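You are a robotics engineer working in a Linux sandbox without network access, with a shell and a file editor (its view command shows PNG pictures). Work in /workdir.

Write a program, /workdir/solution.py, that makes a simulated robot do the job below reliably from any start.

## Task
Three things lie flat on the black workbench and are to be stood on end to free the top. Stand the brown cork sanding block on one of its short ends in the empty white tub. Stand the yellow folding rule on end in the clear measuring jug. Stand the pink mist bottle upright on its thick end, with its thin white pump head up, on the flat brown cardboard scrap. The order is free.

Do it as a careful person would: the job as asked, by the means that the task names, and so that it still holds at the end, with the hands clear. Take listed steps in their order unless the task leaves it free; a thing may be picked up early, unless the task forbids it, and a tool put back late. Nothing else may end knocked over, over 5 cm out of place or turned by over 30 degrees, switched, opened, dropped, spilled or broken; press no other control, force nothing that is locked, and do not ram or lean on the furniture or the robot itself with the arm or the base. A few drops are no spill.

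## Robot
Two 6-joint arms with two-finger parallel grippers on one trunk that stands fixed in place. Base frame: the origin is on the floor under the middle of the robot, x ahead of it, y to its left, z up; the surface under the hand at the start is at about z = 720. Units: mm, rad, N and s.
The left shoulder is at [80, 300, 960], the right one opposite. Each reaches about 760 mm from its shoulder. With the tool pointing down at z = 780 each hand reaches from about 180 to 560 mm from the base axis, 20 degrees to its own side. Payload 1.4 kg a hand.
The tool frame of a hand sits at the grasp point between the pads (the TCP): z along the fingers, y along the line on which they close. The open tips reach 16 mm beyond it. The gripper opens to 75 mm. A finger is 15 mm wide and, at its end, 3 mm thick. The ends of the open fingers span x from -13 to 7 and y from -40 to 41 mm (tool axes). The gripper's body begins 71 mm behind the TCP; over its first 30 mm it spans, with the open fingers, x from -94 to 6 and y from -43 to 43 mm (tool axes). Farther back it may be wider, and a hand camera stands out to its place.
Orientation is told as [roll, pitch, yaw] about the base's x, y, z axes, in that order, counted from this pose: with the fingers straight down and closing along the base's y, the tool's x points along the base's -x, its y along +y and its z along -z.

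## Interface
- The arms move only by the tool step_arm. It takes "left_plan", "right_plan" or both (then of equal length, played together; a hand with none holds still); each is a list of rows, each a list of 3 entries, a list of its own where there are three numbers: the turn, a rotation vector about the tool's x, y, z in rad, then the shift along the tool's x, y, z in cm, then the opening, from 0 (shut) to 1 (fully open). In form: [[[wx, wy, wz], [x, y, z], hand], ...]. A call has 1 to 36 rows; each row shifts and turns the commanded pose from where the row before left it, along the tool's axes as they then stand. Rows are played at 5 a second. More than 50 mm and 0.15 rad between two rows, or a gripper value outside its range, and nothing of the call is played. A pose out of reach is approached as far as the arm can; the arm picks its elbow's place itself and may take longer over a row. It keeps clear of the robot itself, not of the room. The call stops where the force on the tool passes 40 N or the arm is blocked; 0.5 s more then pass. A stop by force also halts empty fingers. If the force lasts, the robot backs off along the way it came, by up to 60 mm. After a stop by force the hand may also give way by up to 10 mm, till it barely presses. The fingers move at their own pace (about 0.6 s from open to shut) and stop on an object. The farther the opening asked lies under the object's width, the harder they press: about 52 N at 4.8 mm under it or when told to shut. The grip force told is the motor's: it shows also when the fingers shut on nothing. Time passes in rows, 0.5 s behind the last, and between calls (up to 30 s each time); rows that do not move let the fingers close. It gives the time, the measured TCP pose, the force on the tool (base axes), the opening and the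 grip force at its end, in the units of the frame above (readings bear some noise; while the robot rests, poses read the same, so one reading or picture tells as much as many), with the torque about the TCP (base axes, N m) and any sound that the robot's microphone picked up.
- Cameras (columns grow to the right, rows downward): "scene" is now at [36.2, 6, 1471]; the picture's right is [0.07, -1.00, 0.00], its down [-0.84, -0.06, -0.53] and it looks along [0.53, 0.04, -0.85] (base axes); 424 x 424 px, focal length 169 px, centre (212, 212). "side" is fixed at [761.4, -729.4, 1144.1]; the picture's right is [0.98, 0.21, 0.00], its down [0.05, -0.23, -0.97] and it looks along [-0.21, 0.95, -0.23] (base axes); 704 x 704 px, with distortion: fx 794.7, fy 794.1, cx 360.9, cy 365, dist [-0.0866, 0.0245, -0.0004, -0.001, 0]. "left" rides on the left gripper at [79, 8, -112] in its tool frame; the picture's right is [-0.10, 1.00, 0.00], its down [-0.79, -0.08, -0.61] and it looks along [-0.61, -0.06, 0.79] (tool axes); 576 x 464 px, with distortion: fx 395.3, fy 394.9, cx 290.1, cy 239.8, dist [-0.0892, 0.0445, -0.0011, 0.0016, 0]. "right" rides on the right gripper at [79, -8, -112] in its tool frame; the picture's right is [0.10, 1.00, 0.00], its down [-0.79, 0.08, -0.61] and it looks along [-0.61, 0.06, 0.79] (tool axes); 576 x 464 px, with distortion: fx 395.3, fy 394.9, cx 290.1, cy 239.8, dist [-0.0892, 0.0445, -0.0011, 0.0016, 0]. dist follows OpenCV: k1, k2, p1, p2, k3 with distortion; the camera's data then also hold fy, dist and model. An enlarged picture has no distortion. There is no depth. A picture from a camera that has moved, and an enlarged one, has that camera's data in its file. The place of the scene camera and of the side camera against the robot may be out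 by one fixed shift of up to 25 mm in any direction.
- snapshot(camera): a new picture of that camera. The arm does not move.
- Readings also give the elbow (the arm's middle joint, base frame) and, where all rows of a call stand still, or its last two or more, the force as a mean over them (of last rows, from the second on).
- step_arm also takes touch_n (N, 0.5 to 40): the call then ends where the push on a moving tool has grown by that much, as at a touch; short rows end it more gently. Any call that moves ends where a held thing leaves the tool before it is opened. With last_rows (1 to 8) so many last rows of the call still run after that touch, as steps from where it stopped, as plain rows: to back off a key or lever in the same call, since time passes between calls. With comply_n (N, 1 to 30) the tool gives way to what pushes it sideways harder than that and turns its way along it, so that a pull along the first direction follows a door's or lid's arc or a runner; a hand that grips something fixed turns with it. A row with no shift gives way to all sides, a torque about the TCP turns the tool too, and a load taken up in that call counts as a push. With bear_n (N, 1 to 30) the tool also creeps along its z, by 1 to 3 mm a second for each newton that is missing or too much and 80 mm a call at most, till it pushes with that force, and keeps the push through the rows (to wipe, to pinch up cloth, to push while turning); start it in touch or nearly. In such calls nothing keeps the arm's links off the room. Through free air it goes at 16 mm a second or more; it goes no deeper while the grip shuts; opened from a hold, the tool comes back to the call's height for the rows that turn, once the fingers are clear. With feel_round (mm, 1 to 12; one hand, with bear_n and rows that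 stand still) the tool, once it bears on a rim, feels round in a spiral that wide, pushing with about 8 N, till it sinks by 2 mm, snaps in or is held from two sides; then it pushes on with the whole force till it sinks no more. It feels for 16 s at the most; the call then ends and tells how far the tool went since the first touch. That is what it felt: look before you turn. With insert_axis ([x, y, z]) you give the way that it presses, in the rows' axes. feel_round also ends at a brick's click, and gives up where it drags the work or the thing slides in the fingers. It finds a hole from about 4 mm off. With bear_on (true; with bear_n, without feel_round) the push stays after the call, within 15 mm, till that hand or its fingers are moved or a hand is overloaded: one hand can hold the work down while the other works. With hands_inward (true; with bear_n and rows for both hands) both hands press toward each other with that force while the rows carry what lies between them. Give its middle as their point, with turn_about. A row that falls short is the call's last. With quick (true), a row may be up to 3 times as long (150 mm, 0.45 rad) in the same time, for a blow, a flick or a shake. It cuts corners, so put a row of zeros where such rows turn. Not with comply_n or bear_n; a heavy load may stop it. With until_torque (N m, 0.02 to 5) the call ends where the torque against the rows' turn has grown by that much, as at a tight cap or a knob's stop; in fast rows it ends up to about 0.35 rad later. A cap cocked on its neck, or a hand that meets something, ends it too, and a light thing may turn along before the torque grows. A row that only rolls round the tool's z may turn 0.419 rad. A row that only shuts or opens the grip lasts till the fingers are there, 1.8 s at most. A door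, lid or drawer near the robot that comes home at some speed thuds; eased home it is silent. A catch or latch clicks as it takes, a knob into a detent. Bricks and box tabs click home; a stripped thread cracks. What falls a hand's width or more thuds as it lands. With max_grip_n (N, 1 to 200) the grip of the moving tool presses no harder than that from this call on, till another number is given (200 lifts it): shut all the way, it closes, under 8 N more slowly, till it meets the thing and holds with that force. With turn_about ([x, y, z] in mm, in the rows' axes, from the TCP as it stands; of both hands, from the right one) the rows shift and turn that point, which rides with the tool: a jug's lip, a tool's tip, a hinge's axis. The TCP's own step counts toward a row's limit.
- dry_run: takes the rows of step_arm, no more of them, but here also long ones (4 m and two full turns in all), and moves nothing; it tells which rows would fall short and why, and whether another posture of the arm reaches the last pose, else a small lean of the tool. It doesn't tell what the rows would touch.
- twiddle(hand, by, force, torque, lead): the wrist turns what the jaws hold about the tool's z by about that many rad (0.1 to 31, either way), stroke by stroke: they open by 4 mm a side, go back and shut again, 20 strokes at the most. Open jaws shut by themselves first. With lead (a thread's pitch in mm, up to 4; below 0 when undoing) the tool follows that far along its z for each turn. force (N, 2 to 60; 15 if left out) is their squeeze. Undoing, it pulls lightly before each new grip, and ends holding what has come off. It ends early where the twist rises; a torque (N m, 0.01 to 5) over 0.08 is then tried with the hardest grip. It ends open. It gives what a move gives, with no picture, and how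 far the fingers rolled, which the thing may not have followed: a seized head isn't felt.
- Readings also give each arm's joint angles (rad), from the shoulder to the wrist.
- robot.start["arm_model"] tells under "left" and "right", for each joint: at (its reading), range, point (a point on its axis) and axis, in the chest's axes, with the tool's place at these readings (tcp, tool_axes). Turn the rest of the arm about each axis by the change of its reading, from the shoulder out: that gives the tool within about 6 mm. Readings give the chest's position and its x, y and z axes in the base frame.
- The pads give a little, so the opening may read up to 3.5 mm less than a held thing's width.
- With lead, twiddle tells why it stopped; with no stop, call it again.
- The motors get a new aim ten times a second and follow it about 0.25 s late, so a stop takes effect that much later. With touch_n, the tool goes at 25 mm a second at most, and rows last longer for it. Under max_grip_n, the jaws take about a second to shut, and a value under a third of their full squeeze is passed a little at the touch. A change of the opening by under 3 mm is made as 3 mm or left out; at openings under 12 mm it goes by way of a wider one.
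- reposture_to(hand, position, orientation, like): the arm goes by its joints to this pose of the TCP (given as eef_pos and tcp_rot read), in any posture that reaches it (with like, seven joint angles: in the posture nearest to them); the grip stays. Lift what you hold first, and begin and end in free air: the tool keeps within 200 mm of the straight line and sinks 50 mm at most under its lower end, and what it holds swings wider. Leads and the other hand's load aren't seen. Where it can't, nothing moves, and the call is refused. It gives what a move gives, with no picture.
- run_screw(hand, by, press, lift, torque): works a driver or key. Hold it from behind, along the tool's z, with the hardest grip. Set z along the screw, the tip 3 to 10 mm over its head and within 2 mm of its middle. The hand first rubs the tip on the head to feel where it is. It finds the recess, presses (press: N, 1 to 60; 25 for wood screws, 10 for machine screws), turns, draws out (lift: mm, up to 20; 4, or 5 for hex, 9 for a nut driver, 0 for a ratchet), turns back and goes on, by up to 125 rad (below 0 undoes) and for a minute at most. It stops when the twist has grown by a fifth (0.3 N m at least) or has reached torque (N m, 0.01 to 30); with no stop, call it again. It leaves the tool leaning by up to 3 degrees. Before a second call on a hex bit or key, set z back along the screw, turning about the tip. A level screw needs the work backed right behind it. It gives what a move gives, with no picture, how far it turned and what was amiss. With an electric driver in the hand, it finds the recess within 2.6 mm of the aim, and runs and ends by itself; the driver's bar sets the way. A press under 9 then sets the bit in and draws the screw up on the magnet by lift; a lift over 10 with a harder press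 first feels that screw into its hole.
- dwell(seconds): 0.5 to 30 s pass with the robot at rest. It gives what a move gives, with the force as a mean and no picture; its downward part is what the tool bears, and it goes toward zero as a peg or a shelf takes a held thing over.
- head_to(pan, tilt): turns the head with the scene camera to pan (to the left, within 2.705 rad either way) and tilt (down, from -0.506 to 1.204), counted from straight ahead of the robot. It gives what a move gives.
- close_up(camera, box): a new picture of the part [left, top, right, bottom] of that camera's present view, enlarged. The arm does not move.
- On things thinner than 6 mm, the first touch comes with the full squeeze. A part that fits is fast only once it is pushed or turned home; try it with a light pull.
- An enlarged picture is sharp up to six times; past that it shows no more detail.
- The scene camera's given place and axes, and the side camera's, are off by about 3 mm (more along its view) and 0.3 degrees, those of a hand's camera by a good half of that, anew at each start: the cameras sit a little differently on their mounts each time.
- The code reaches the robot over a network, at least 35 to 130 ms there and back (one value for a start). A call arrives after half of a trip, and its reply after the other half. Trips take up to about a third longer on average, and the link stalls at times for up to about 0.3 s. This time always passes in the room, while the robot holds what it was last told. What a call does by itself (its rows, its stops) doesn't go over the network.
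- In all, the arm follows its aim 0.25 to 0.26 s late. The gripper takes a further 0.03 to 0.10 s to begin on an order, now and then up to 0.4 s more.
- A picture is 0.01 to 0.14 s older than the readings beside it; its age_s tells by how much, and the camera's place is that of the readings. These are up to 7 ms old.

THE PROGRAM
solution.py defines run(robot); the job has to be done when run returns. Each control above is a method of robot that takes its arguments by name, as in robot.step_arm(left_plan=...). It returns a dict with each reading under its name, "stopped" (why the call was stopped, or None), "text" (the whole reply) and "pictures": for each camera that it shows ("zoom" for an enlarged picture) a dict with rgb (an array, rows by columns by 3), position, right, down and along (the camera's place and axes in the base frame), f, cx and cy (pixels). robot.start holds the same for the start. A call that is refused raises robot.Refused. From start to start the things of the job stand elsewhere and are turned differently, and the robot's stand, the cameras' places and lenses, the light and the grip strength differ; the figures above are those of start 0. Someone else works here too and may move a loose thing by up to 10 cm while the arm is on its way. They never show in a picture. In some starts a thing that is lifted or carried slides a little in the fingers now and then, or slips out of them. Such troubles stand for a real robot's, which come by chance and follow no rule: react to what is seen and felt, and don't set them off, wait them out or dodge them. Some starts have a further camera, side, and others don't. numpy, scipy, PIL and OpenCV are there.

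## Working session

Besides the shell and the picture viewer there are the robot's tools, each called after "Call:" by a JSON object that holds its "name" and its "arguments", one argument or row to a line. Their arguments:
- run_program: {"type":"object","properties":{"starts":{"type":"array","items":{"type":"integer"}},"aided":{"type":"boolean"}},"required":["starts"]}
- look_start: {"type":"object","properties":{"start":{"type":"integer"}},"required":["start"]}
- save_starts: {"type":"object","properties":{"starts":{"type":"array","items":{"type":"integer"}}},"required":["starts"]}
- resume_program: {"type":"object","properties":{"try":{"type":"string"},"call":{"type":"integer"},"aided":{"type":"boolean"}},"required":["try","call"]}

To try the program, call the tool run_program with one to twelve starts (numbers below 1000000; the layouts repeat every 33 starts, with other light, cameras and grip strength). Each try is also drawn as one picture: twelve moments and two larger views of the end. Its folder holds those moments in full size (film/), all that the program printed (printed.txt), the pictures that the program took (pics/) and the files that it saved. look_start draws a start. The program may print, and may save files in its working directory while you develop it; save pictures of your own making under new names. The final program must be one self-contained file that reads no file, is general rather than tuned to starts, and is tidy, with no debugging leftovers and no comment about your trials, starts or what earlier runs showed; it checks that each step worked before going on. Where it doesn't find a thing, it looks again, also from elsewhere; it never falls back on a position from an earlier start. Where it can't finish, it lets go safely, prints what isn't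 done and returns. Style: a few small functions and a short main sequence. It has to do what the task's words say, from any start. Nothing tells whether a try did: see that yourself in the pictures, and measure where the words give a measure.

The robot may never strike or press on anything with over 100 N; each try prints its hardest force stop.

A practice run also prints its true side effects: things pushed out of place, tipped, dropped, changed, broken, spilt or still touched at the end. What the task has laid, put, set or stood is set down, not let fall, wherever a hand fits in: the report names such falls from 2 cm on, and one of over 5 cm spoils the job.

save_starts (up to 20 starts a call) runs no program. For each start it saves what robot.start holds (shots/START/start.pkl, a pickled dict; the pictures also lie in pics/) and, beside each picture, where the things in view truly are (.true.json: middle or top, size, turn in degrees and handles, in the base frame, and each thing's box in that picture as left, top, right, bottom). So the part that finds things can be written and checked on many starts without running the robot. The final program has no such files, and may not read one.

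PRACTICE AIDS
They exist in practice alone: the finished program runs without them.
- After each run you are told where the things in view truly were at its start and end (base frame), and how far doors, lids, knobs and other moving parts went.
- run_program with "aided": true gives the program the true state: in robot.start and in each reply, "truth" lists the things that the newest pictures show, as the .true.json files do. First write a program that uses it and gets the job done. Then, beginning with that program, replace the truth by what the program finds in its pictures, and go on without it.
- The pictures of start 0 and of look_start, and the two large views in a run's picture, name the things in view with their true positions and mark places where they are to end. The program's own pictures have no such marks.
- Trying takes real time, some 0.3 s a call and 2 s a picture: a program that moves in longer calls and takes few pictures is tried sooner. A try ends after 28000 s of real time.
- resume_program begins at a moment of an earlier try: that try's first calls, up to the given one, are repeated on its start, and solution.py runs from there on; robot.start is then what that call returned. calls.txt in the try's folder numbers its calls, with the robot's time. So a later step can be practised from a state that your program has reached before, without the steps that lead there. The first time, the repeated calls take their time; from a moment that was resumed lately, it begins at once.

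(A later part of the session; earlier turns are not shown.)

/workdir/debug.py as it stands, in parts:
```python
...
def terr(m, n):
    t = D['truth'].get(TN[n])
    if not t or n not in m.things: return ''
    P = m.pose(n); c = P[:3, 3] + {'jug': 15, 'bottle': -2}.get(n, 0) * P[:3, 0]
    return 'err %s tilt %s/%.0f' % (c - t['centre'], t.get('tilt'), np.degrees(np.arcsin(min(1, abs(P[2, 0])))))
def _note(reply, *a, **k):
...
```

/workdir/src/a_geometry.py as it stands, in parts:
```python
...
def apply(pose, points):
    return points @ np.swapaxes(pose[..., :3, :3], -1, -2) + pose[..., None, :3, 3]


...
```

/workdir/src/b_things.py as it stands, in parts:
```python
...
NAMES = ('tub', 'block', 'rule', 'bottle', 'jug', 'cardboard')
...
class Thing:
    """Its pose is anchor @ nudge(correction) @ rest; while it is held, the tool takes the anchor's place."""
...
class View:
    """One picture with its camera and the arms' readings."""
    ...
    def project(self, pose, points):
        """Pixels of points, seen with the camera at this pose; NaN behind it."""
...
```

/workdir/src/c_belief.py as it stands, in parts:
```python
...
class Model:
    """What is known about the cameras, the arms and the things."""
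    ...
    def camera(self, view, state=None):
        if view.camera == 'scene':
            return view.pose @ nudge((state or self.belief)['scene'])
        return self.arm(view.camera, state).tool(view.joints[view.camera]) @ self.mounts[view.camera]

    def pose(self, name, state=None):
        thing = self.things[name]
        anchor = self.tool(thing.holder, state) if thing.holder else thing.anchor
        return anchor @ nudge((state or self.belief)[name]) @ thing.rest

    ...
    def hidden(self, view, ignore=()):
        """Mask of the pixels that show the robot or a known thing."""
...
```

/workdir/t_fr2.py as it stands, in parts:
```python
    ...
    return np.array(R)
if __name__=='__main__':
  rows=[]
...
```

```bash
cd /workdir; cat runs/013_start100/log.txt; echo; cat runs/013_start103/log.txt
```

```text
[8 p4] slit -0.1
[17 p10] calib left [-0.2  0.1 -0.   0.7 -0.4 -1.5] [0.5 0.4 0.6 0.8 0.3 0.6] err [-1.3  0.9 -0.1] tilt 0/0
[20 p11] slit -0.6
[29 p17] calib right [ 0.2  0.3 -0.1 -2.2 -3.7  1.6] [0.4 0.4 0.6 0.8 0.3 0.6] err [ 0.5  1.4 -0.2] tilt 0/0
[29 p17] PLAN block left fetch a-10 b0 u-2 c1.61 [524.5 108.4]
[33 p20] track left block seen q0.97 s2 err [ 1.2  0.4 -0.2] tilt 0/0
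[34 p20] glide left miss [0.1 0.9 3.1] F [3.7, -0.3, -0.6]
[35 p21] track left block seen q0.97 s2 err [ 1.2 -0.2 -0.2] tilt 0/0
[36 p21] glide left miss [-1.2 -1.1 -2.2] F [1.9, -1.4, 2.8]
[37 p21] glide left miss [1.5 1.2 0.3] F [-0.1, 0.7, 0.7]
[38 p21] glide left miss [-1.8 -1.3 -0.2] F [-0.9, -0.2, 1.4]
[39 p21] glide left miss [-0.3  1.9 -0.2] F [-7.3, 2.5, 0.8]
[40 p22] track left block seen q0.91 s8 err [ 1.2  0.6 -0.2] tilt 0/0
[41 p22] grip block width 61.2
[43 p23]   try left block ok q0.95 s0 err [ 2.2 -0.1  0.8] tilt 4/3 [-1.1 -0.4 -0.1 -0.6  0.1 -0.2]
[43 p23]   try left block ok q0.95 s0 err [ 2.2 -0.1  0.8] tilt 4/3 [-1.1 -0.4 -0.  -0.6  0.1 -0.2]
[46 p24]   try left block ok q0.94 s0 err [-0.9  3.9 -0.5] tilt 1/0 [-0.1 -0.1 -0.   0.1 -0.   0. ]
[46 p24]   try left block ok q0.94 s0 err [-0.9  3.9 -0.5] tilt 1/0 [-0.1 -0.1 -0.   0.1 -0.   0. ]
[49 p27] fit scene block ok q0.96 s2 err [-0.   2.9 -0.8] tilt 1/0 [-0.  -0.1 -0.1  0.1 -0.   0. ]
[49 p27] carry end [299.5 436.7 740.8] q [ 33.  65. 122.  26.   9. -55.] fix [-4.9  0.1 -4.2]
[56 p27] descend -0.5 lag z [-3.1 -1.3 -0.6  1.3  0.3  3.1] xy [2 1 2 1 2 1] F [1.0, -0.3, 0.8] err [-1.5  3.3 -0.5] tilt 1/0
[63 p31] PLAN block left direct a35 b0 u49 c0.31 [299.9 440.1]
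[67 p34] track left block seen q0.97 s1 err [-1.7  2.   0. ] tilt 0/0
[68 p34] glide left miss [1.8 1.5 3.2] F [-0.3, -1.3, 2.2]
[69 p35] track left block seen q0.97 s1 err [-1.8  2.1  0. ] tilt 0/0
[70 p35] glide left miss [-0.6 -1.7 -3. ] F [0.3, 3.2, -1.0]
[71 p35] glide left miss [-1.4 -1.1 -1.2] F [1.2, 3.8, -2.1]
[72 p35] glide left miss [0.9 0.9 1.3] F [-0.5, 0.4, 3.0]
[73 p35] glide left miss [-0.2 -1.3 -1.1] F [1.0, 1.0, 0.6]
[74 p35] glide left miss [-1.   1.9  0. ] F [-0.4, 1.0, 1.3]
[75 p36] track left block seen q0.95 s2 err [-1.5  1.9  0. ] tilt 0/0
[76 p36] grip block width 61.2
[78 p37]   try left block ok q1.00 s1 err [-0.5  2.2  0. ] tilt 4/3 [ 0.5 -0.3  0.9 -0.3 -0.3  0.3]
[78 p37]   try left block ok q1.00 s1 err [-0.5  2.2 -0.1] tilt 4/3 [ 0.4 -0.2  1.2 -0.2 -0.1  0.3]
[81 p38]   try left block ok q0.99 s0 err [ 0.7 -3.6  4.1] tilt 89/89 [-0.2 -0.1  0.4 -0.2 -0.   0.2]
[81 p38]   try left block ok q0.99 s0 err [ 0.8 -3.7  4.1] tilt 89/89 [-0.3 -0.1  0.6 -0.2  0.1  0.2]
[84 p41] fit scene block ok q1.00 s2 err [ 0.7 -0.8  2.4] tilt 89/88 [-0.1 -0.1  0.3 -0.3  0.2  0.1]
[84 p41] carry end [459.4 -35.8 828.7] q [-41.  56.  99.  -9.   0.   1.] fix [-3.8 -5.7  3.5]
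[96 p41] descend 4.0 lag z [-0.9  0.8  0.2  1.  -0.5 -0.5 -0.2  1.5 -0.1 -0.8  2.8] xy [1 1 1 1 3 2 2 3 1 1 2] F [-0.2, 0.4, 2.2] err [ 1.3 -0.8  3.1] tilt 91/89
[100 p43] glide left miss [ 3.8 -1.6 -1.1] F [3.5, -1.9, -1.3]
[105 p46] fit scene block ok q0.94 s1 err [ 2.5 -2.2 -0.1] tilt 90/87 
[105 p46] PLAN rule left direct a0 b0 u-81 c0.05 [426.  219.3]
[110 p49] track left rule seen q0.98 s1 err [ 0.1  0.1 -0.1] tilt 0/0
[111 p49] glide left miss [2.4 0.8 2.2] F [1.8, -0.2, 0.6]
[112 p50] track left rule seen q1.00 s4 err [ 0.1  0.3 -0.1] tilt 0/0
[113 p50] glide left miss [-1.2  0.3 -2. ] F [1.1, -0.8, 1.0]
[114 p50] glide left miss [-2.3  0.6 -1.6] F [-8.8, 1.8, 2.1]
[115 p50] glide left miss [ 1.3 -1.1  0.3] F [-4.6, -0.4, 2.4]
[116 p50] glide left miss [0.5 1.4 1. ] F [-2.6, 0.7, 2.2]
[117 p51] track left rule seen q0.99 s9 err [-0.1  0.1 -0. ] tilt 0/0
[118 p51] grip rule width 16.4
[120 p52]   try left rule ok q1.00 s1 err [-0.5  0.1  1.5] tilt 4/4 [ 0.5 -0.3 -0.5 -0.1  0.5 -0.2]
[120 p52]   try left rule ok q0.99 s0 err [-1.6  0.2  2.3] tilt 4/4 [ 1.5 -0.2 -1.4 -0.1  0.4 -0.2]
[123 p53]   try left rule ok q0.99 s0 err [-0.   1.6  3.6] tilt 90/90 [-0.   0.  -0.1  0.   0.1 -0. ]
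[123 p53]   try left rule ok q0.98 s0 err [-0.2  1.6  3.6] tilt 90/90 [-0.  -0.   0.  -0.   0.3  0. ]
[126 p56] fit scene rule ok q0.93 s2 err [-0.5 -0.4  3.6] tilt 90/90 [ 0.1 -0.1  0.6  0.   0.6  0.1]
[126 p56] carry end [696.4 116.6 923. ] q [-16.  39.  79. -42.   0.   2.] fix [-5.   7.5 -6.1]
[142 p56] descend 2.3 lag z [-11.9   5.2   5.3   0.7   0.6  -0.4  -0.5  -0.3  -1.2   1.    0.1   0.   -1.8   1.3   5.6] xy [2 1 1 1 1 2 2 1 2 2 1 1 1 2 2] F [-3.0, 1.6, 2.0] err [-2.  -3.   1.9] tilt 92/89
[146 p58] glide left miss [ 9.2 -0.5 -2.9] F [5.2, -2.1, -2.0]
[151 p61] fit scene block ok q0.94 s1 err [ 2.9 -2.4 -0.2] tilt 90/87 
[152 p62] fit scene rule ok q0.83 s0 err [1.1 0.2 0.5] tilt 90/90 
[152 p62] PLAN bottle right fetch a-5 b0 u13 c1.45 [349.9  -2.2]
[158 p65] track right bottle seen q1.00 s5 err [ 0.1 -0.2  0.1] tilt 90/0
[159 p65] glide right miss [3.9 3.5 2.7] F [-2.3, -2.6, 0.7]
[160 p66] track right bottle seen q1.00 s4 err [0.  0.  0.1] tilt 90/0
[161 p66] glide right miss [-3.1 -1.7 -1.5] F [-0.9, -0.7, 2.2]
[162 p66] glide right miss [ 1.4 -0.  -0.2] F [-2.8, -4.7, -0.1]
[163 p66] glide right miss [-1.2  0.6  0.9] F [0.3, 0.5, 1.7]
[164 p66] glide right miss [-0.4 -0.4 -1.1] F [-4.1, -3.1, 3.1]
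[165 p66] glide right miss [-0.6 -2.3 -0.4] F [-2.8, -3.6, 1.9]
[166 p67] track right bottle seen q0.99 s5 err [-0.   0.   0.2] tilt 90/0
[167 p67] grip bottle width 34.2
[169 p68]   try right bottle ok q1.00 s0 err [0.7 0.7 1.4] tilt 93/2 [-0.1 -0.2 -0.6 -1.1  0.6  0. ]
[169 p68]   try right bottle ok q1.00 s0 err [0.7 0.7 1.4] tilt 93/2 [-0.1 -0.2 -0.7 -1.1  0.6  0. ]
[172 p69]   try right bottle ok q1.00 s0 err [ 2.6 -0.5  2. ] tilt 91/1 [ 0.  -0.  -0.  -0.1  0.   0.1]
[172 p69]   try right bottle ok q1.00 s0 err [ 2.6 -0.5  2. ] tilt 91/1 [ 0.  -0.  -0.  -0.1  0.   0.1]
[175 p72] fit scene bottle ok q0.82 s8 err [1.4 3.3 1.2] tilt 91/1 [-0.3  0.2  0.6 -0.6 -0.2 -0. ]
[175 p72] carry end [346.8  51.6 740.1] q [ 50.  30.  55.  62.   3. -12.] fix [-1.3 -6.  -1.5]
[182 p72] descend 2.7 lag z [ 0.8 -1.6 -1.4 -0.4  2.3  6.4] xy [1 2 1 0 1 1] F [-2.7, -2.6, 2.2] err [0.1 4.8 1.7] tilt 90/0
[191 p77] fit scene block ok q0.94 s0 err [ 2.4 -2.4 -0.3] tilt 90/87 
[192 p78] fit scene rule ok q0.84 s0 err [ 0.9 -0.1  0.5] tilt 90/90 
[192 p78] PLAN bottle left direct a30 b0 u-22 c0.24 [340.2  36.8]
[198 p81] track left bottle seen q0.98 s7 err [-0.6  0.3  0.1] tilt 90/0
[199 p81] glide left miss [-0.8  0.9  1.3] F [-0.9, 2.0, 1.2]
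[200 p82] track left bottle seen q0.93 s6 err [-1.   0.1  0.1] tilt 90/0
[201 p82] glide left miss [ 0.3  1.3 -1.6] F [-0.7, -1.5, 0.9]
[202 p82] glide left miss [ 0.2  0.3 -0.2] F [0.8, -0.4, 0.8]
[203 p82] glide left miss [-0.6 -0.8  0.6] F [-0.3, -3.2, 0.1]
[204 p82] glide left miss [ 1.3 -1.1  0.4] F [-0.4, -2.8, 2.3]
[205 p82] glide left miss [-0.2  0.8 -1.1] F [-2.7, 5.6, 3.2]
[206 p83] track left bottle seen q0.95 s5 err [-1.   0.2  0.2] tilt 90/0
[207 p83] grip bottle width 34.2
[209 p84]   try left bottle ok q0.90 s1 err [-0.2  0.   2.4] tilt 88/1 [ 1.1 -0.2 -1.3  0.   0.4 -0.1]
[209 p84]   try left bottle ok q0.92 s0 err [0.4 1.  3.4] tilt 88/2 [ 2.7 -0.1 -1.8  0.  -0.  -0.1]
[212 p85]   try left bottle ok q0.92 s0 err [-1.1  2.3 -0.4] tilt 1/89 [ 1. -0.  0. -0.  0.  0.]
[212 p85]   try left bottle ok q0.92 s0 err [-1.5  2.6 -0.6] tilt 1/89 [ 1.4  0.  -0.4 -0.  -0.4  0. ]
[215 p88] fit scene bottle ok q1.00 s2 err [-0.2  0.8  0.9] tilt 1/89 [ 0.4 -0.1  0.7 -0.  -0.3  0. ]
[215 p88] carry end [439.  369.1 797.2] q [ 27.  63. 121.  -3. -53.  51.] fix [-5.1  9.6  3. ]
[222 p88] descend -0.4 lag z [ 0.8 -0.9 -0.4 -0.9  0.3  3.2] xy [1 1 1 2 1 1] F [0.3, -1.3, 1.5] err [-1.2  1.6 -0.4] tilt 1/90
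[226 p90] glide left miss [ 5.2 -4.1  1. ] F [2.1, 0.3, -1.8]
[231 p93] fit scene block ok q0.94 s1 err [ 2.2 -2.5 -0.3] tilt 90/87 
[232 p94] fit scene rule ok q0.80 s0 err [0.3 0.  0.5] tilt 90/90 
[233 p95] fit scene bottle ok q0.91 s0 err [-0.7  0.4  0. ] tilt 0/89 
[233 p95] END {'sanding block': ([466.0, -41.0, 779.0], 90), 'small tub': ([463.0, -40.0, 770.0], 0), 'folding rule': ([708.0, 115.0, 841.0], 90), 'measuring jug': ([693.0, 129.0, 792.0], 0), 'mist bottle': ([439.0, 369.0, 778.0], 0), 'cardboard scrap': ([438.0, 368.0, 722.0], 0)}

[5 p3]   try scene block NO q0.52 s1 err [-17.   2.  16.] tilt 0/0 rolled
[8 p4] slit -1.8
[17 p10] calib left [-0.5 -0.2  0.1  1.9  0.7  2.8] [0.5 0.4 0.6 0.8 0.3 0.6] err [ 0.2 -0.6 -0.2] tilt 0/0
[20 p11] slit -1.3
[29 p17] calib right [ 0.2  0.1  0.1  2.4 -2.7  4.2] [0.4 0.4 0.6 0.8 0.3 0.7] err [ 0.2  1.3 -0.3] tilt 0/0
[29 p17] PLAN block left fetch a0 b0 u0 c1.50 [427.2 104.3]
[33 p20] track left block seen q0.98 s4 err [ 0.5  0.6 -0.3] tilt 0/0
[34 p20] glide left miss [-0.6  2.8 -4. ] F [-0.9, 1.5, 0.9]
[35 p21] track left block seen q1.00 s7 err [ 0.2  0.2 -0.4] tilt 0/0
[36 p21] glide left miss [ 1.5 -1.5  1.9] F [-5.3, 3.8, 0.4]
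[37 p21] glide left miss [-1.9  0.4 -1.5] F [-5.4, 3.5, 1.4]
[38 p21] glide left miss [-2.4  1.3  1.7] F [-1.9, 1.6, 1.4]
[39 p21] glide left miss [ 1.3 -1.5 -0.9] F [4.3, -3.2, -0.1]
[40 p21] glide left miss [ 1.7 -0.1  1.9] F [-0.7, 0.5, 1.7]
[41 p22] track left block seen q1.00 s3 err [ 0.3 -0.1 -0.4] tilt 0/0
[42 p22] grip block width 61.2
[44 p23]   try left block ok q1.00 s13 err [0.8 0.3 0.7] tilt 6/4 [ 0.9 -0.5 10.3 -1.  -1.1  0. ]
[44 p23]   try left block ok q1.00 s3 err [0.8 0.1 0.1] tilt 6/5 [ 0.7 -0.5 10.9 -1.1 -1.3  0. ]
[47 p24]   try left block ok q0.99 s0 err [ 0.8  1.9 -3.2] tilt 2/1 [-0.6  0.2  0.   1.2  1.4  0.2]
[47 p24]   try left block ok q0.99 s0 err [ 0.9  1.9 -3.2] tilt 2/1 [-0.6  0.2 -0.   1.2  1.4  0.2]
[50 p27] fit scene block ok q0.97 s1 err [ 0.8  1.3 -3.2] tilt 2/2 [-0.6  0.2 -0.   1.1  1.4  0.2]
[50 p27] carry end [339.5 440.8 754.5] q [ 35.  58. 106.  39.  -0. -58.] fix [-5.2  0.2  0.2]
[58 p27] descend -2.8 lag z [-0.1 -0.1  0.  -0.  -0.9  1.5  4.9] xy [1 2 1 1 3 1 0] F [0.8, 0.8, 3.4] err [ 1.1  1.1 -2.8] tilt 0/0
[65 p31] PLAN block left direct a35 b0 u-49 c0.30 [333.7 438.9]
[69 p34] track left block seen q0.99 s2 err [-0.2 -1.9  0. ] tilt 0/0
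[70 p34] glide left miss [-1.5  0.3  0.6] F [-3.2, -5.6, 2.1]
[71 p35] track left block seen q1.00 s2 err [-0.1 -2.1  0. ] tilt 0/0
[72 p35] glide left miss [-1.2 -1.2 -2.2] F [-1.4, -0.7, 2.5]
[73 p35] glide left miss [-0.2 -1.8 -3. ] F [0.4, 2.1, 0.9]
[74 p35] glide left miss [0.4 2.3 1.8] F [0.8, 3.2, -1.3]
[75 p35] glide left miss [ 1.4 -0.6  1.9] F [-0.7, 1.3, 2.2]
[76 p36] track left block seen q1.00 s1 err [ 0. -2.  0.] tilt 0/0
[77 p36] grip block width 61.2
[79 p37]   try left block ok q1.00 s2 err [ 0.9 -1.2  0.1] tilt 4/3 [ 0.2 -0.4  0.9  0.2 -0.6 -0.4]
[79 p37]   try left block ok q1.00 s1 err [ 1.  -1.2 -0.2] tilt 4/4 [ 0.2 -0.4  0.9  0.3 -1.  -0.4]
[82 p38]   try left block ok q0.91 s5 err [ 3.6 -5.1  1.6] tilt 94/88 [-0.4  0.1  2.3 -0.4 -2.2  0.4]
[82 p38]   try left block ok q0.89 s1 err [ 4.3 -5.8  0.9] tilt 94/85 [ 1.5  0.   1.6 -0.3 -5.1  0.5]
[85 p41] fit scene block ok q0.98 s3 err [ 4.  -2.  -0.4] tilt 94/88 [-0.2  0.2  1.9 -0.3 -2.3  0.4]
[85 p41] carry end [541.  -69.6 831.2] q [-38.  43.  72.   6.  -1.  -3.] fix [-2.3 -3.3  3.6]
[98 p41] descend 0.5 lag z [-1.1  1.9 -0.  -0.  -0.6  1.5 -1.3 -0.5 -0.5 -1.4 -0.3  3.8] xy [2 0 1 0 0 1 1 1 2 2 2 2] F [-2.8, 1.4, 1.4] err [ 4.5 -1.  -0.4] tilt 92/90
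[102 p43] glide left miss [ 3.6  0.1 -3. ] F [4.1, -3.8, -2.1]
[107 p46] fit scene block ok q0.97 s1 err [ 3.1 -2.8 -0.2] tilt 90/85 
[107 p46] PLAN rule left fetch a-5 b0 u-1 c1.20 [517.1 350.4]
[112 p49] track left rule seen q0.98 s2 err [ 0.1  0.1 -0.2] tilt 0/0
[113 p49] glide left miss [1.1 2.1 0.5] F [-5.0, -0.2, 0.3]
[114 p50] track left rule seen q0.99 s0 err [ 0.1 -0.  -0.2] tilt 0/0
[115 p50] glide left miss [-2.2 -0.6 -2. ] F [-7.8, -0.1, 1.7]
[116 p50] glide left miss [-2.4 -0.2 -0.1] F [-6.1, -1.1, 3.6]
[117 p50] glide left miss [ 1.4 -0.2  1.3] F [-2.6, -1.1, 3.0]
[118 p50] glide left miss [ 0.8  1.6 -1.1] F [-6.2, -1.8, 2.1]
[119 p51]   try left rule ok q1.00 s1 err [-42.  -18.8  -0. ] tilt 0/0 
[119 p51] track left rule moved q0.99 s0 err [-42.  -18.8  -0. ] tilt 0/0
[119 p51] SETBACK the rule has been moved
[124 p53]   try scene rule ok q1.00 s1 err [ 0.3 -0.  -0. ] tilt 0/0 
[124 p53] track scene rule moved q1.00 s0 err [ 0.3 -0.  -0. ] tilt 0/0
[125 p54] fit scene block ok q0.94 s0 err [ 4.  -3.5 -0.4] tilt 90/84 
[125 p54] PLAN rule left fetch a-5 b0 u-1 c1.20 [517.3 350. ]
[130 p57] track left rule seen q0.98 s1 err [ 0.  -0.3  0. ] tilt 0/0
[131 p57] glide left miss [ 1.8 -0.9  4.1] F [-2.3, -0.2, 1.6]
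[132 p58] track left rule seen q1.00 s9 err [ 0.3  0.1 -0. ] tilt 0/0
[133 p58] glide left miss [-3.  -1.2 -2.7] F [1.3, -0.1, 1.2]
[134 p58] glide left miss [-0.4  0.5 -0.3] F [-3.9, -1.0, 0.6]
[135 p58] glide left miss [-0.  -1.  -0.7] F [-4.4, -0.6, 1.4]
[136 p58] glide left miss [-1.1 -0.4  1.8] F [-1.4, -0.4, 2.3]
[137 p58] glide left miss [ 0.8  0.2 -2.1] F [-4.2, -1.2, 1.4]
[138 p59] track left rule seen q0.91 s0 err [ 0.3  0.1 -0. ] tilt 0/0
[139 p59] grip rule width 16.4
[141 p60]   try left rule ok q0.96 s0 err [ 0.4 -0.5  1.6] tilt 3/3 [ 0.  -0.2 -0.   0.2 -0.2  0.1]
[141 p60]   try left rule ok q0.94 s0 err [ 0.4 -0.5  1.8] tilt 3/3 [ 0.  -0.2 -0.2  0.2 -0.4  0.1]
[144 p61]   try left rule ok q0.94 s0 err [ 1.8 -0.8  2.3] tilt 0/0 [ 0.   0.3  0.2  0.8 -0.3 -0.1]
[144 p61]   try left rule ok q0.94 s0 err [ 1.9 -0.7  1.8] tilt 0/1 [ 0.1  0.2  0.7  0.6 -0.5 -0.1]
[147 p64] fit scene rule ok q1.00 s1 err [ 0.7 -0.2 -0.1] tilt 0/0 [-0.7  0.1  1.8  0.4  0.1 -0. ]
[147 p64] carry end [500.  399.4 741.9] q [ 18.  38.  70.  55.   4. -91.] fix [-0.7  0.2  3.1]
[154 p64] descend 0.8 lag z [-1.1  1.1  1.6  1.2  0.9  3.9] xy [3 1 2 3 1 3] F [-0.3, 0.3, -0.3] err [ 1.5 -2.7 -0.2] tilt 1/0
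[162 p69] fit scene block ok q0.97 s0 err [ 4.7 -3.7 -0.4] tilt 90/84 
[162 p69] PLAN rule left direct a15 b0 u84 c0.00 [507.3 403.7]
[166 p72] track left rule seen q0.98 s1 err [ 1.7 -0.7 -0. ] tilt 0/0
[167 p72] glide left miss [-0.2  2.7 -0.4] F [-6.7, -5.3, 2.1]
[168 p73] track left rule seen q1.00 s1 err [ 1.6 -0.9 -0. ] tilt 0/0
[169 p73] glide left miss [ 0.5 -2.  -2.7] F [1.4, 1.5, 1.1]
[170 p73] glide left miss [-0.6  1.6  1.2] F [-6.6, -4.9, 1.4]
[171 p73] glide left miss [-0. -3. -2.] F [-4.5, -3.3, 1.3]
[172 p73] glide left miss [0.4 3.4 2.8] F [-9.1, -7.4, 1.5]
[173 p73] glide left miss [ 0.8 -1.4 -0.9] F [3.6, 1.3, 1.8]
[174 p73] glide left miss [-0.9  0.1  1.6] F [-1.5, 0.0, 2.1]
[175 p73] glide left miss [-1.2 -1.8 -2.3] F [-4.5, -1.5, 1.8]
[176 p74] track left rule seen q0.99 s0 err [ 1.6 -0.9 -0. ] tilt 0/0
[177 p74] grip rule width 16.4
[179 p75]   try left rule ok q0.95 s1 err [ 1.6 -1.1  6.9] tilt 8/3 [-0.  -0.2  0.5  0.3 -0.9  0.3]
[179 p75]   try left rule ok q0.96 s3 err [  5.  -10.2   0.1] tilt 8/7 [ 9.7 -0.3  4.5  0.1 -4.3 -0.1]
[182 p76]   try left rule ok q0.96 s4 err [-9.   2.8  1. ] tilt 101/89 [ 1.  -0.1  2.8 -0.1 -1.2  0.2]
[182 p76]   try left rule ok q0.99 s1 err [ 3.5 -1.8  0.9] tilt 101/79 [  3.5  -0.1   1.7   0.1 -11.6  -0.1]
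[185 p79] fit scene rule ok q0.91 s23 err [-0.3 -1.7  8.8] tilt 101/83 [ 1.8  0.1  3.   0.2 -6.3 -0.4]
[188 p80]   try left rule ok q0.99 s1 err [0.9 2.5 7.2] tilt 103/81 [-0.1 -0.2  0.1 -0.2 -0.8  0.3]
[188 p80]   try left rule ok q0.99 s0 err [5.4 0.7 7.5] tilt 103/76 [ 1.8 -0.1 -1.3 -0.1 -5.4  0.1]
[191 p83] fit scene rule ok q0.92 s5 err [ 1.9 -0.6  6.8] tilt 103/80 [ 0.2 -0.1  0.2  0.  -2.2  0. ]
[191 p83] carry end [698.3  98.  928.3] q [-17.  42.  58.   7.  -0.  -2.] fix [0.1 1.1 1.4]
[206 p83] descend 6.5 lag z [ 5.8 -1.9  1.   0.5 -0.4  0.2 -2.6 -0.6  3.4  0.   0.8  2.   2.2  6.5] xy [2 1 1 1 1 1 2 0 3 1 1 2 1 2] F [-5.0, 0.9, 0.1] err [ 2.2 -2.8  5. ] tilt 93/89
[210 p85] glide left miss [ 8.5 -0.8 -0.3] F [10.3, -2.3, 0.0]
[215 p88] fit scene block ok q0.97 s0 err [ 4.8 -4.  -0.5] tilt 90/84 
[216 p89] fit scene rule ok q0.86 s2 err [-4.   4.   0.3] tilt 90/87 
[216 p89] PLAN bottle right direct a25 b0 u-30 c0.35 [351.2 -53.2]
[221 p92] track right bottle seen q0.94 s1 err [ 1.2 -1.3 -0.1] tilt 90/0
[222 p92] glide right miss [-0.1  5.   1.5] F [-1.5, 0.1, 1.1]
[223 p93] track right bottle seen q0.88 s0 err [ 1.2 -1.4 -0.1] tilt 90/0
[224 p93] glide right miss [ 0.  -2.2  1.1] F [0.0, -0.5, 2.4]
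[225 p93] glide right miss [-0.5  0.4 -0.2] F [-0.4, -0.4, 2.7]
[226 p93] glide right miss [-2.1 -3.5  0.5] F [-3.4, -1.5, 3.4]
[227 p93] glide right miss [ 1.2  1.4 -0.5] F [-1.6, -1.0, 4.0]
[228 p93] glide right miss [-1.3 -3.6  0.2] F [-2.9, -0.7, 3.6]
[229 p94] track right bottle seen q0.88 s1 err [ 1.2 -1.3 -0.1] tilt 90/0
[230 p94] grip bottle width 34.2
[232 p95]   try right bottle ok q0.91 s0 err [ 1.4 -1.2  0.8] tilt 91/1 [ 0.9  0.2  0.2 -0.   0.1  0.1]
[232 p95]   try right bottle ok q0.90 s0 err [ 1.3 -1.   1.1] tilt 91/1 [ 1.4  0.1 -0.2  0.  -0.2  0.1]
[235 p96]   try right bottle ok q0.74 s5 err [ 3.9 -0.3  6.3] tilt 4/89 [ 1.  -0.1  3.5 -0.  -1.5  0.1]
[235 p96]   try right bottle NO q0.37 s51 err [ 1.9 -3.   8.6] tilt 4/90 [ 0.  0.  0. -0.  0.  0.]
[238 p99] fit scene bottle NO q0.00 s0 err [ 2.9 -0.3  6.3] tilt 4/89 [ 1.  -0.1  3.5 -0.  -1.5  0.1]
[238 p99] carry end [438.8 217.7 808.6] q [ 54.  35.  72. -13.   3.  -5.] fix [ 1.  -4.8 -1.1]
[243 p99] descend 7.8 lag z [-0.   4.2 -0.6  3.2] xy [2 2 1 2] F [-0.2, 0.5, 1.3] err [ 5.3 -0.3  6.8] tilt 4/89
[247 p101] glide right miss [ 2.9  0.8 -1.9] F [2.6, 5.1, -1.7]
[252 p104] fit scene block ok q0.97 s0 err [ 4.9 -4.3 -0.6] tilt 90/84 
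[253 p105] fit scene rule ok q0.86 s4 err [-3.9  4.   0.3] tilt 90/87 
[254 p106] fit scene bottle ok q0.89 s0 err [ 1.3 -0.8 -0. ] tilt 0/90 
[254 p106] END {'sanding block': ([544.0, -76.0, 779.0], 90), 'small tub': ([545.0, -74.0, 770.0], 0), 'folding rule': ([712.0, 99.0, 841.0], 90), 'measuring jug': ([711.0, 108.0, 792.0], 0), 'mist bottle': ([439.0, 229.0, 778.0], 0), 'cardboard scrap': ([441.0, 224.0, 722.0], 0)}
```

View /workdir/runs/013_start103/film.png

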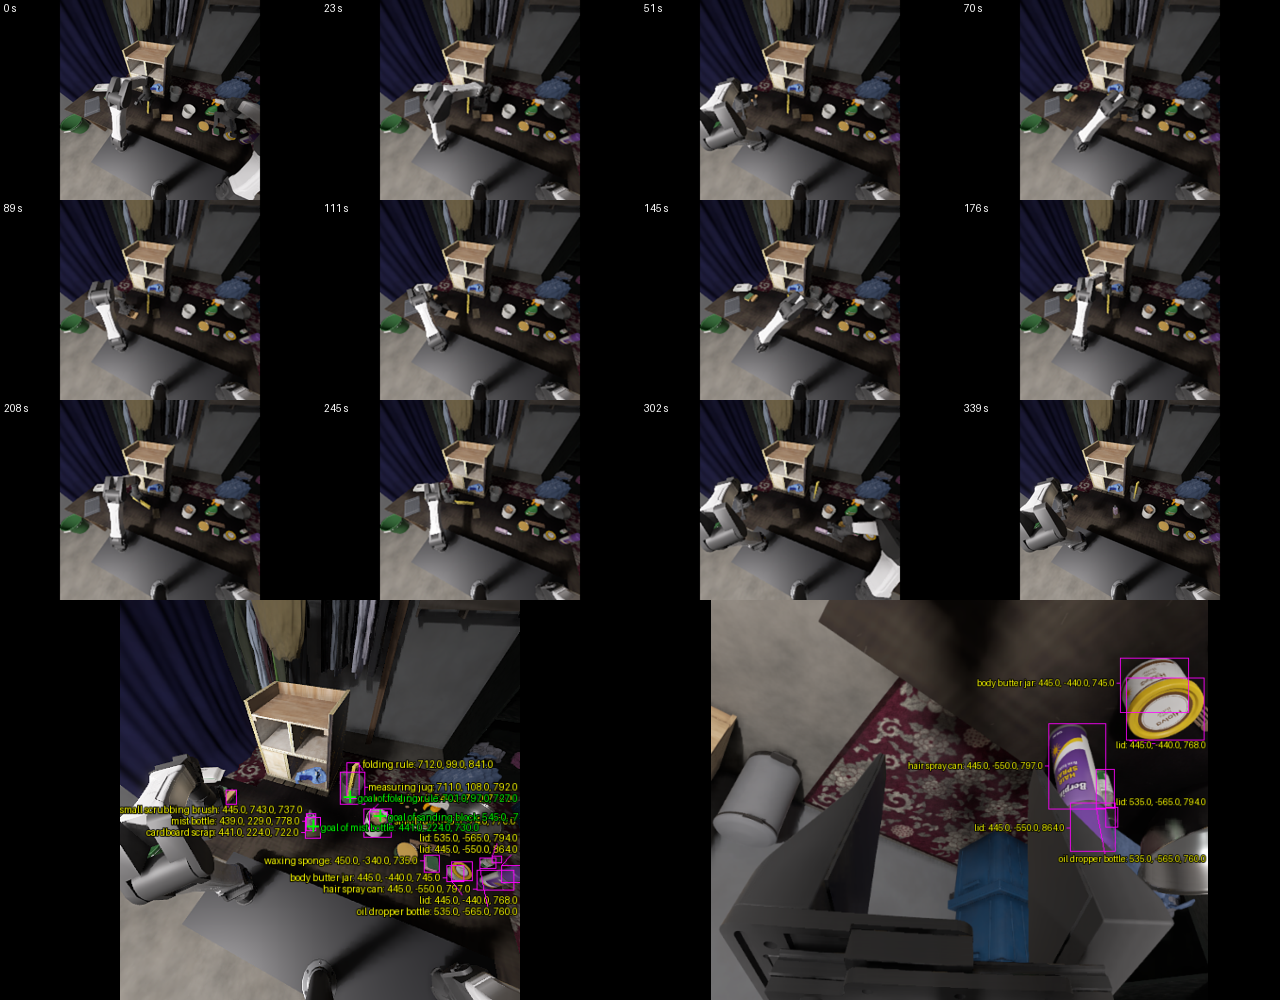

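```bash
cd /workdir; cat > dv.py <<'EOF'
import sys,time,pickle,glob
exec(''.join(open(f).read() for f in sorted(glob.glob('src/[a-f]_*.py'))))
np.set_printoptions(suppress=True,linewidth=200,precision=1)
TN={'block':'sanding block','tub':'small tub','rule':'folding rule','jug':'measuring jug','bottle':'mist bottle','cardboard':'cardboard scrap'}
def load(run):
    return pickle.load(open(glob.glob(f'runs/{run}/views.pkl')[0],'rb'))
def state(rec):
    n,cam,pic,J,O,things,bel,gains,T,home,mounts=rec; m=Model(home); m.joints=dict(J); m.belief.__dict__.update(copy.deepcopy(bel)); m.mounts=dict(mounts)
    for k,d in things.items():
        t=Thing(k,d['rolled']); t.__dict__.update({a:copy.deepcopy(b) for a,b in d.items() if a in('anchor','rest','spread','holder')}); m.things[k]=t
    return m,View(cam,pic,gains[cam],J,O),T
def terr(m,T,n):
    t=T.get(TN[n])
    if not t or n not in m.things: return ''
    P=m.pose(n); c=P[:3,3]+{'jug':15,'bottle':-2}.get(n,0)*P[:3,0]
    return 'err %s tilt %s/%.0f'%(c-t['centre'],t.get('tilt'),np.degrees(np.arcsin(min(1,abs(P[2,0])))))
def draw(m,v,im=None,col=(0,255,0)):
    im=v.picture['rgb'].copy() if im is None else im
    for n,t in m.things.items():
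        uv=v.project(m.camera(v),apply(m.pose(n),t.corners)); uv=uv[np.isfinite(uv).all(1)]
        if len(uv)>3: cv2.polylines(im,[cv2.convexHull(((np.clip(uv,-9999,9999)-0.5)*16).astype(np.int32))],True,col,1,cv2.LINE_AA,4)
    return im
def sheet(ims,cols=3,size=(480,400)):
    out=[]
    for im in ims:
        k=min(size[0]/im.shape[1],size[1]/im.shape[0]); im=cv2.resize(im,None,fx=k,fy=k,interpolation=cv2.INTER_AREA)
        out.append(np.pad(im,((0,size[1]-im.shape[0]),(0,size[0]-im.shape[1]),(0,0))))
    cols=min(cols,len(out))
    while len(out)%cols: out.append(0*out[0])
    cv2.imwrite('m.png',np.vstack([np.hstack(out[k:k+cols]) for k in range(0,len(out),cols)])[:,:,::-1])
if __name__=='__main__':
    ims=[]
    for a in sys.argv[1:]:
        if '_' in a: V=load(a); continue
        m,v,T=state(V[int(a)-1])
        if v.camera!='scene' and v.camera not in m.mounts: im=v.picture['rgb'].copy()
        else:
            im=draw(m,v); h=m.hidden(v,NAMES)
            cv2.drawContours(im,cv2.findContours(h.astype(np.uint8),cv2.RETR_LIST,cv2.CHAIN_APPROX_SIMPLE)[0],-1,(255,0,0),1)
        cv2.putText(im,a,(5,20),0,0.7,(255,255,255),2); ims.append(im)
    sheet(ims)
EOF
python dv.py 013_start103 51 75 76 79 96 99
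```

```text
(no output)
```

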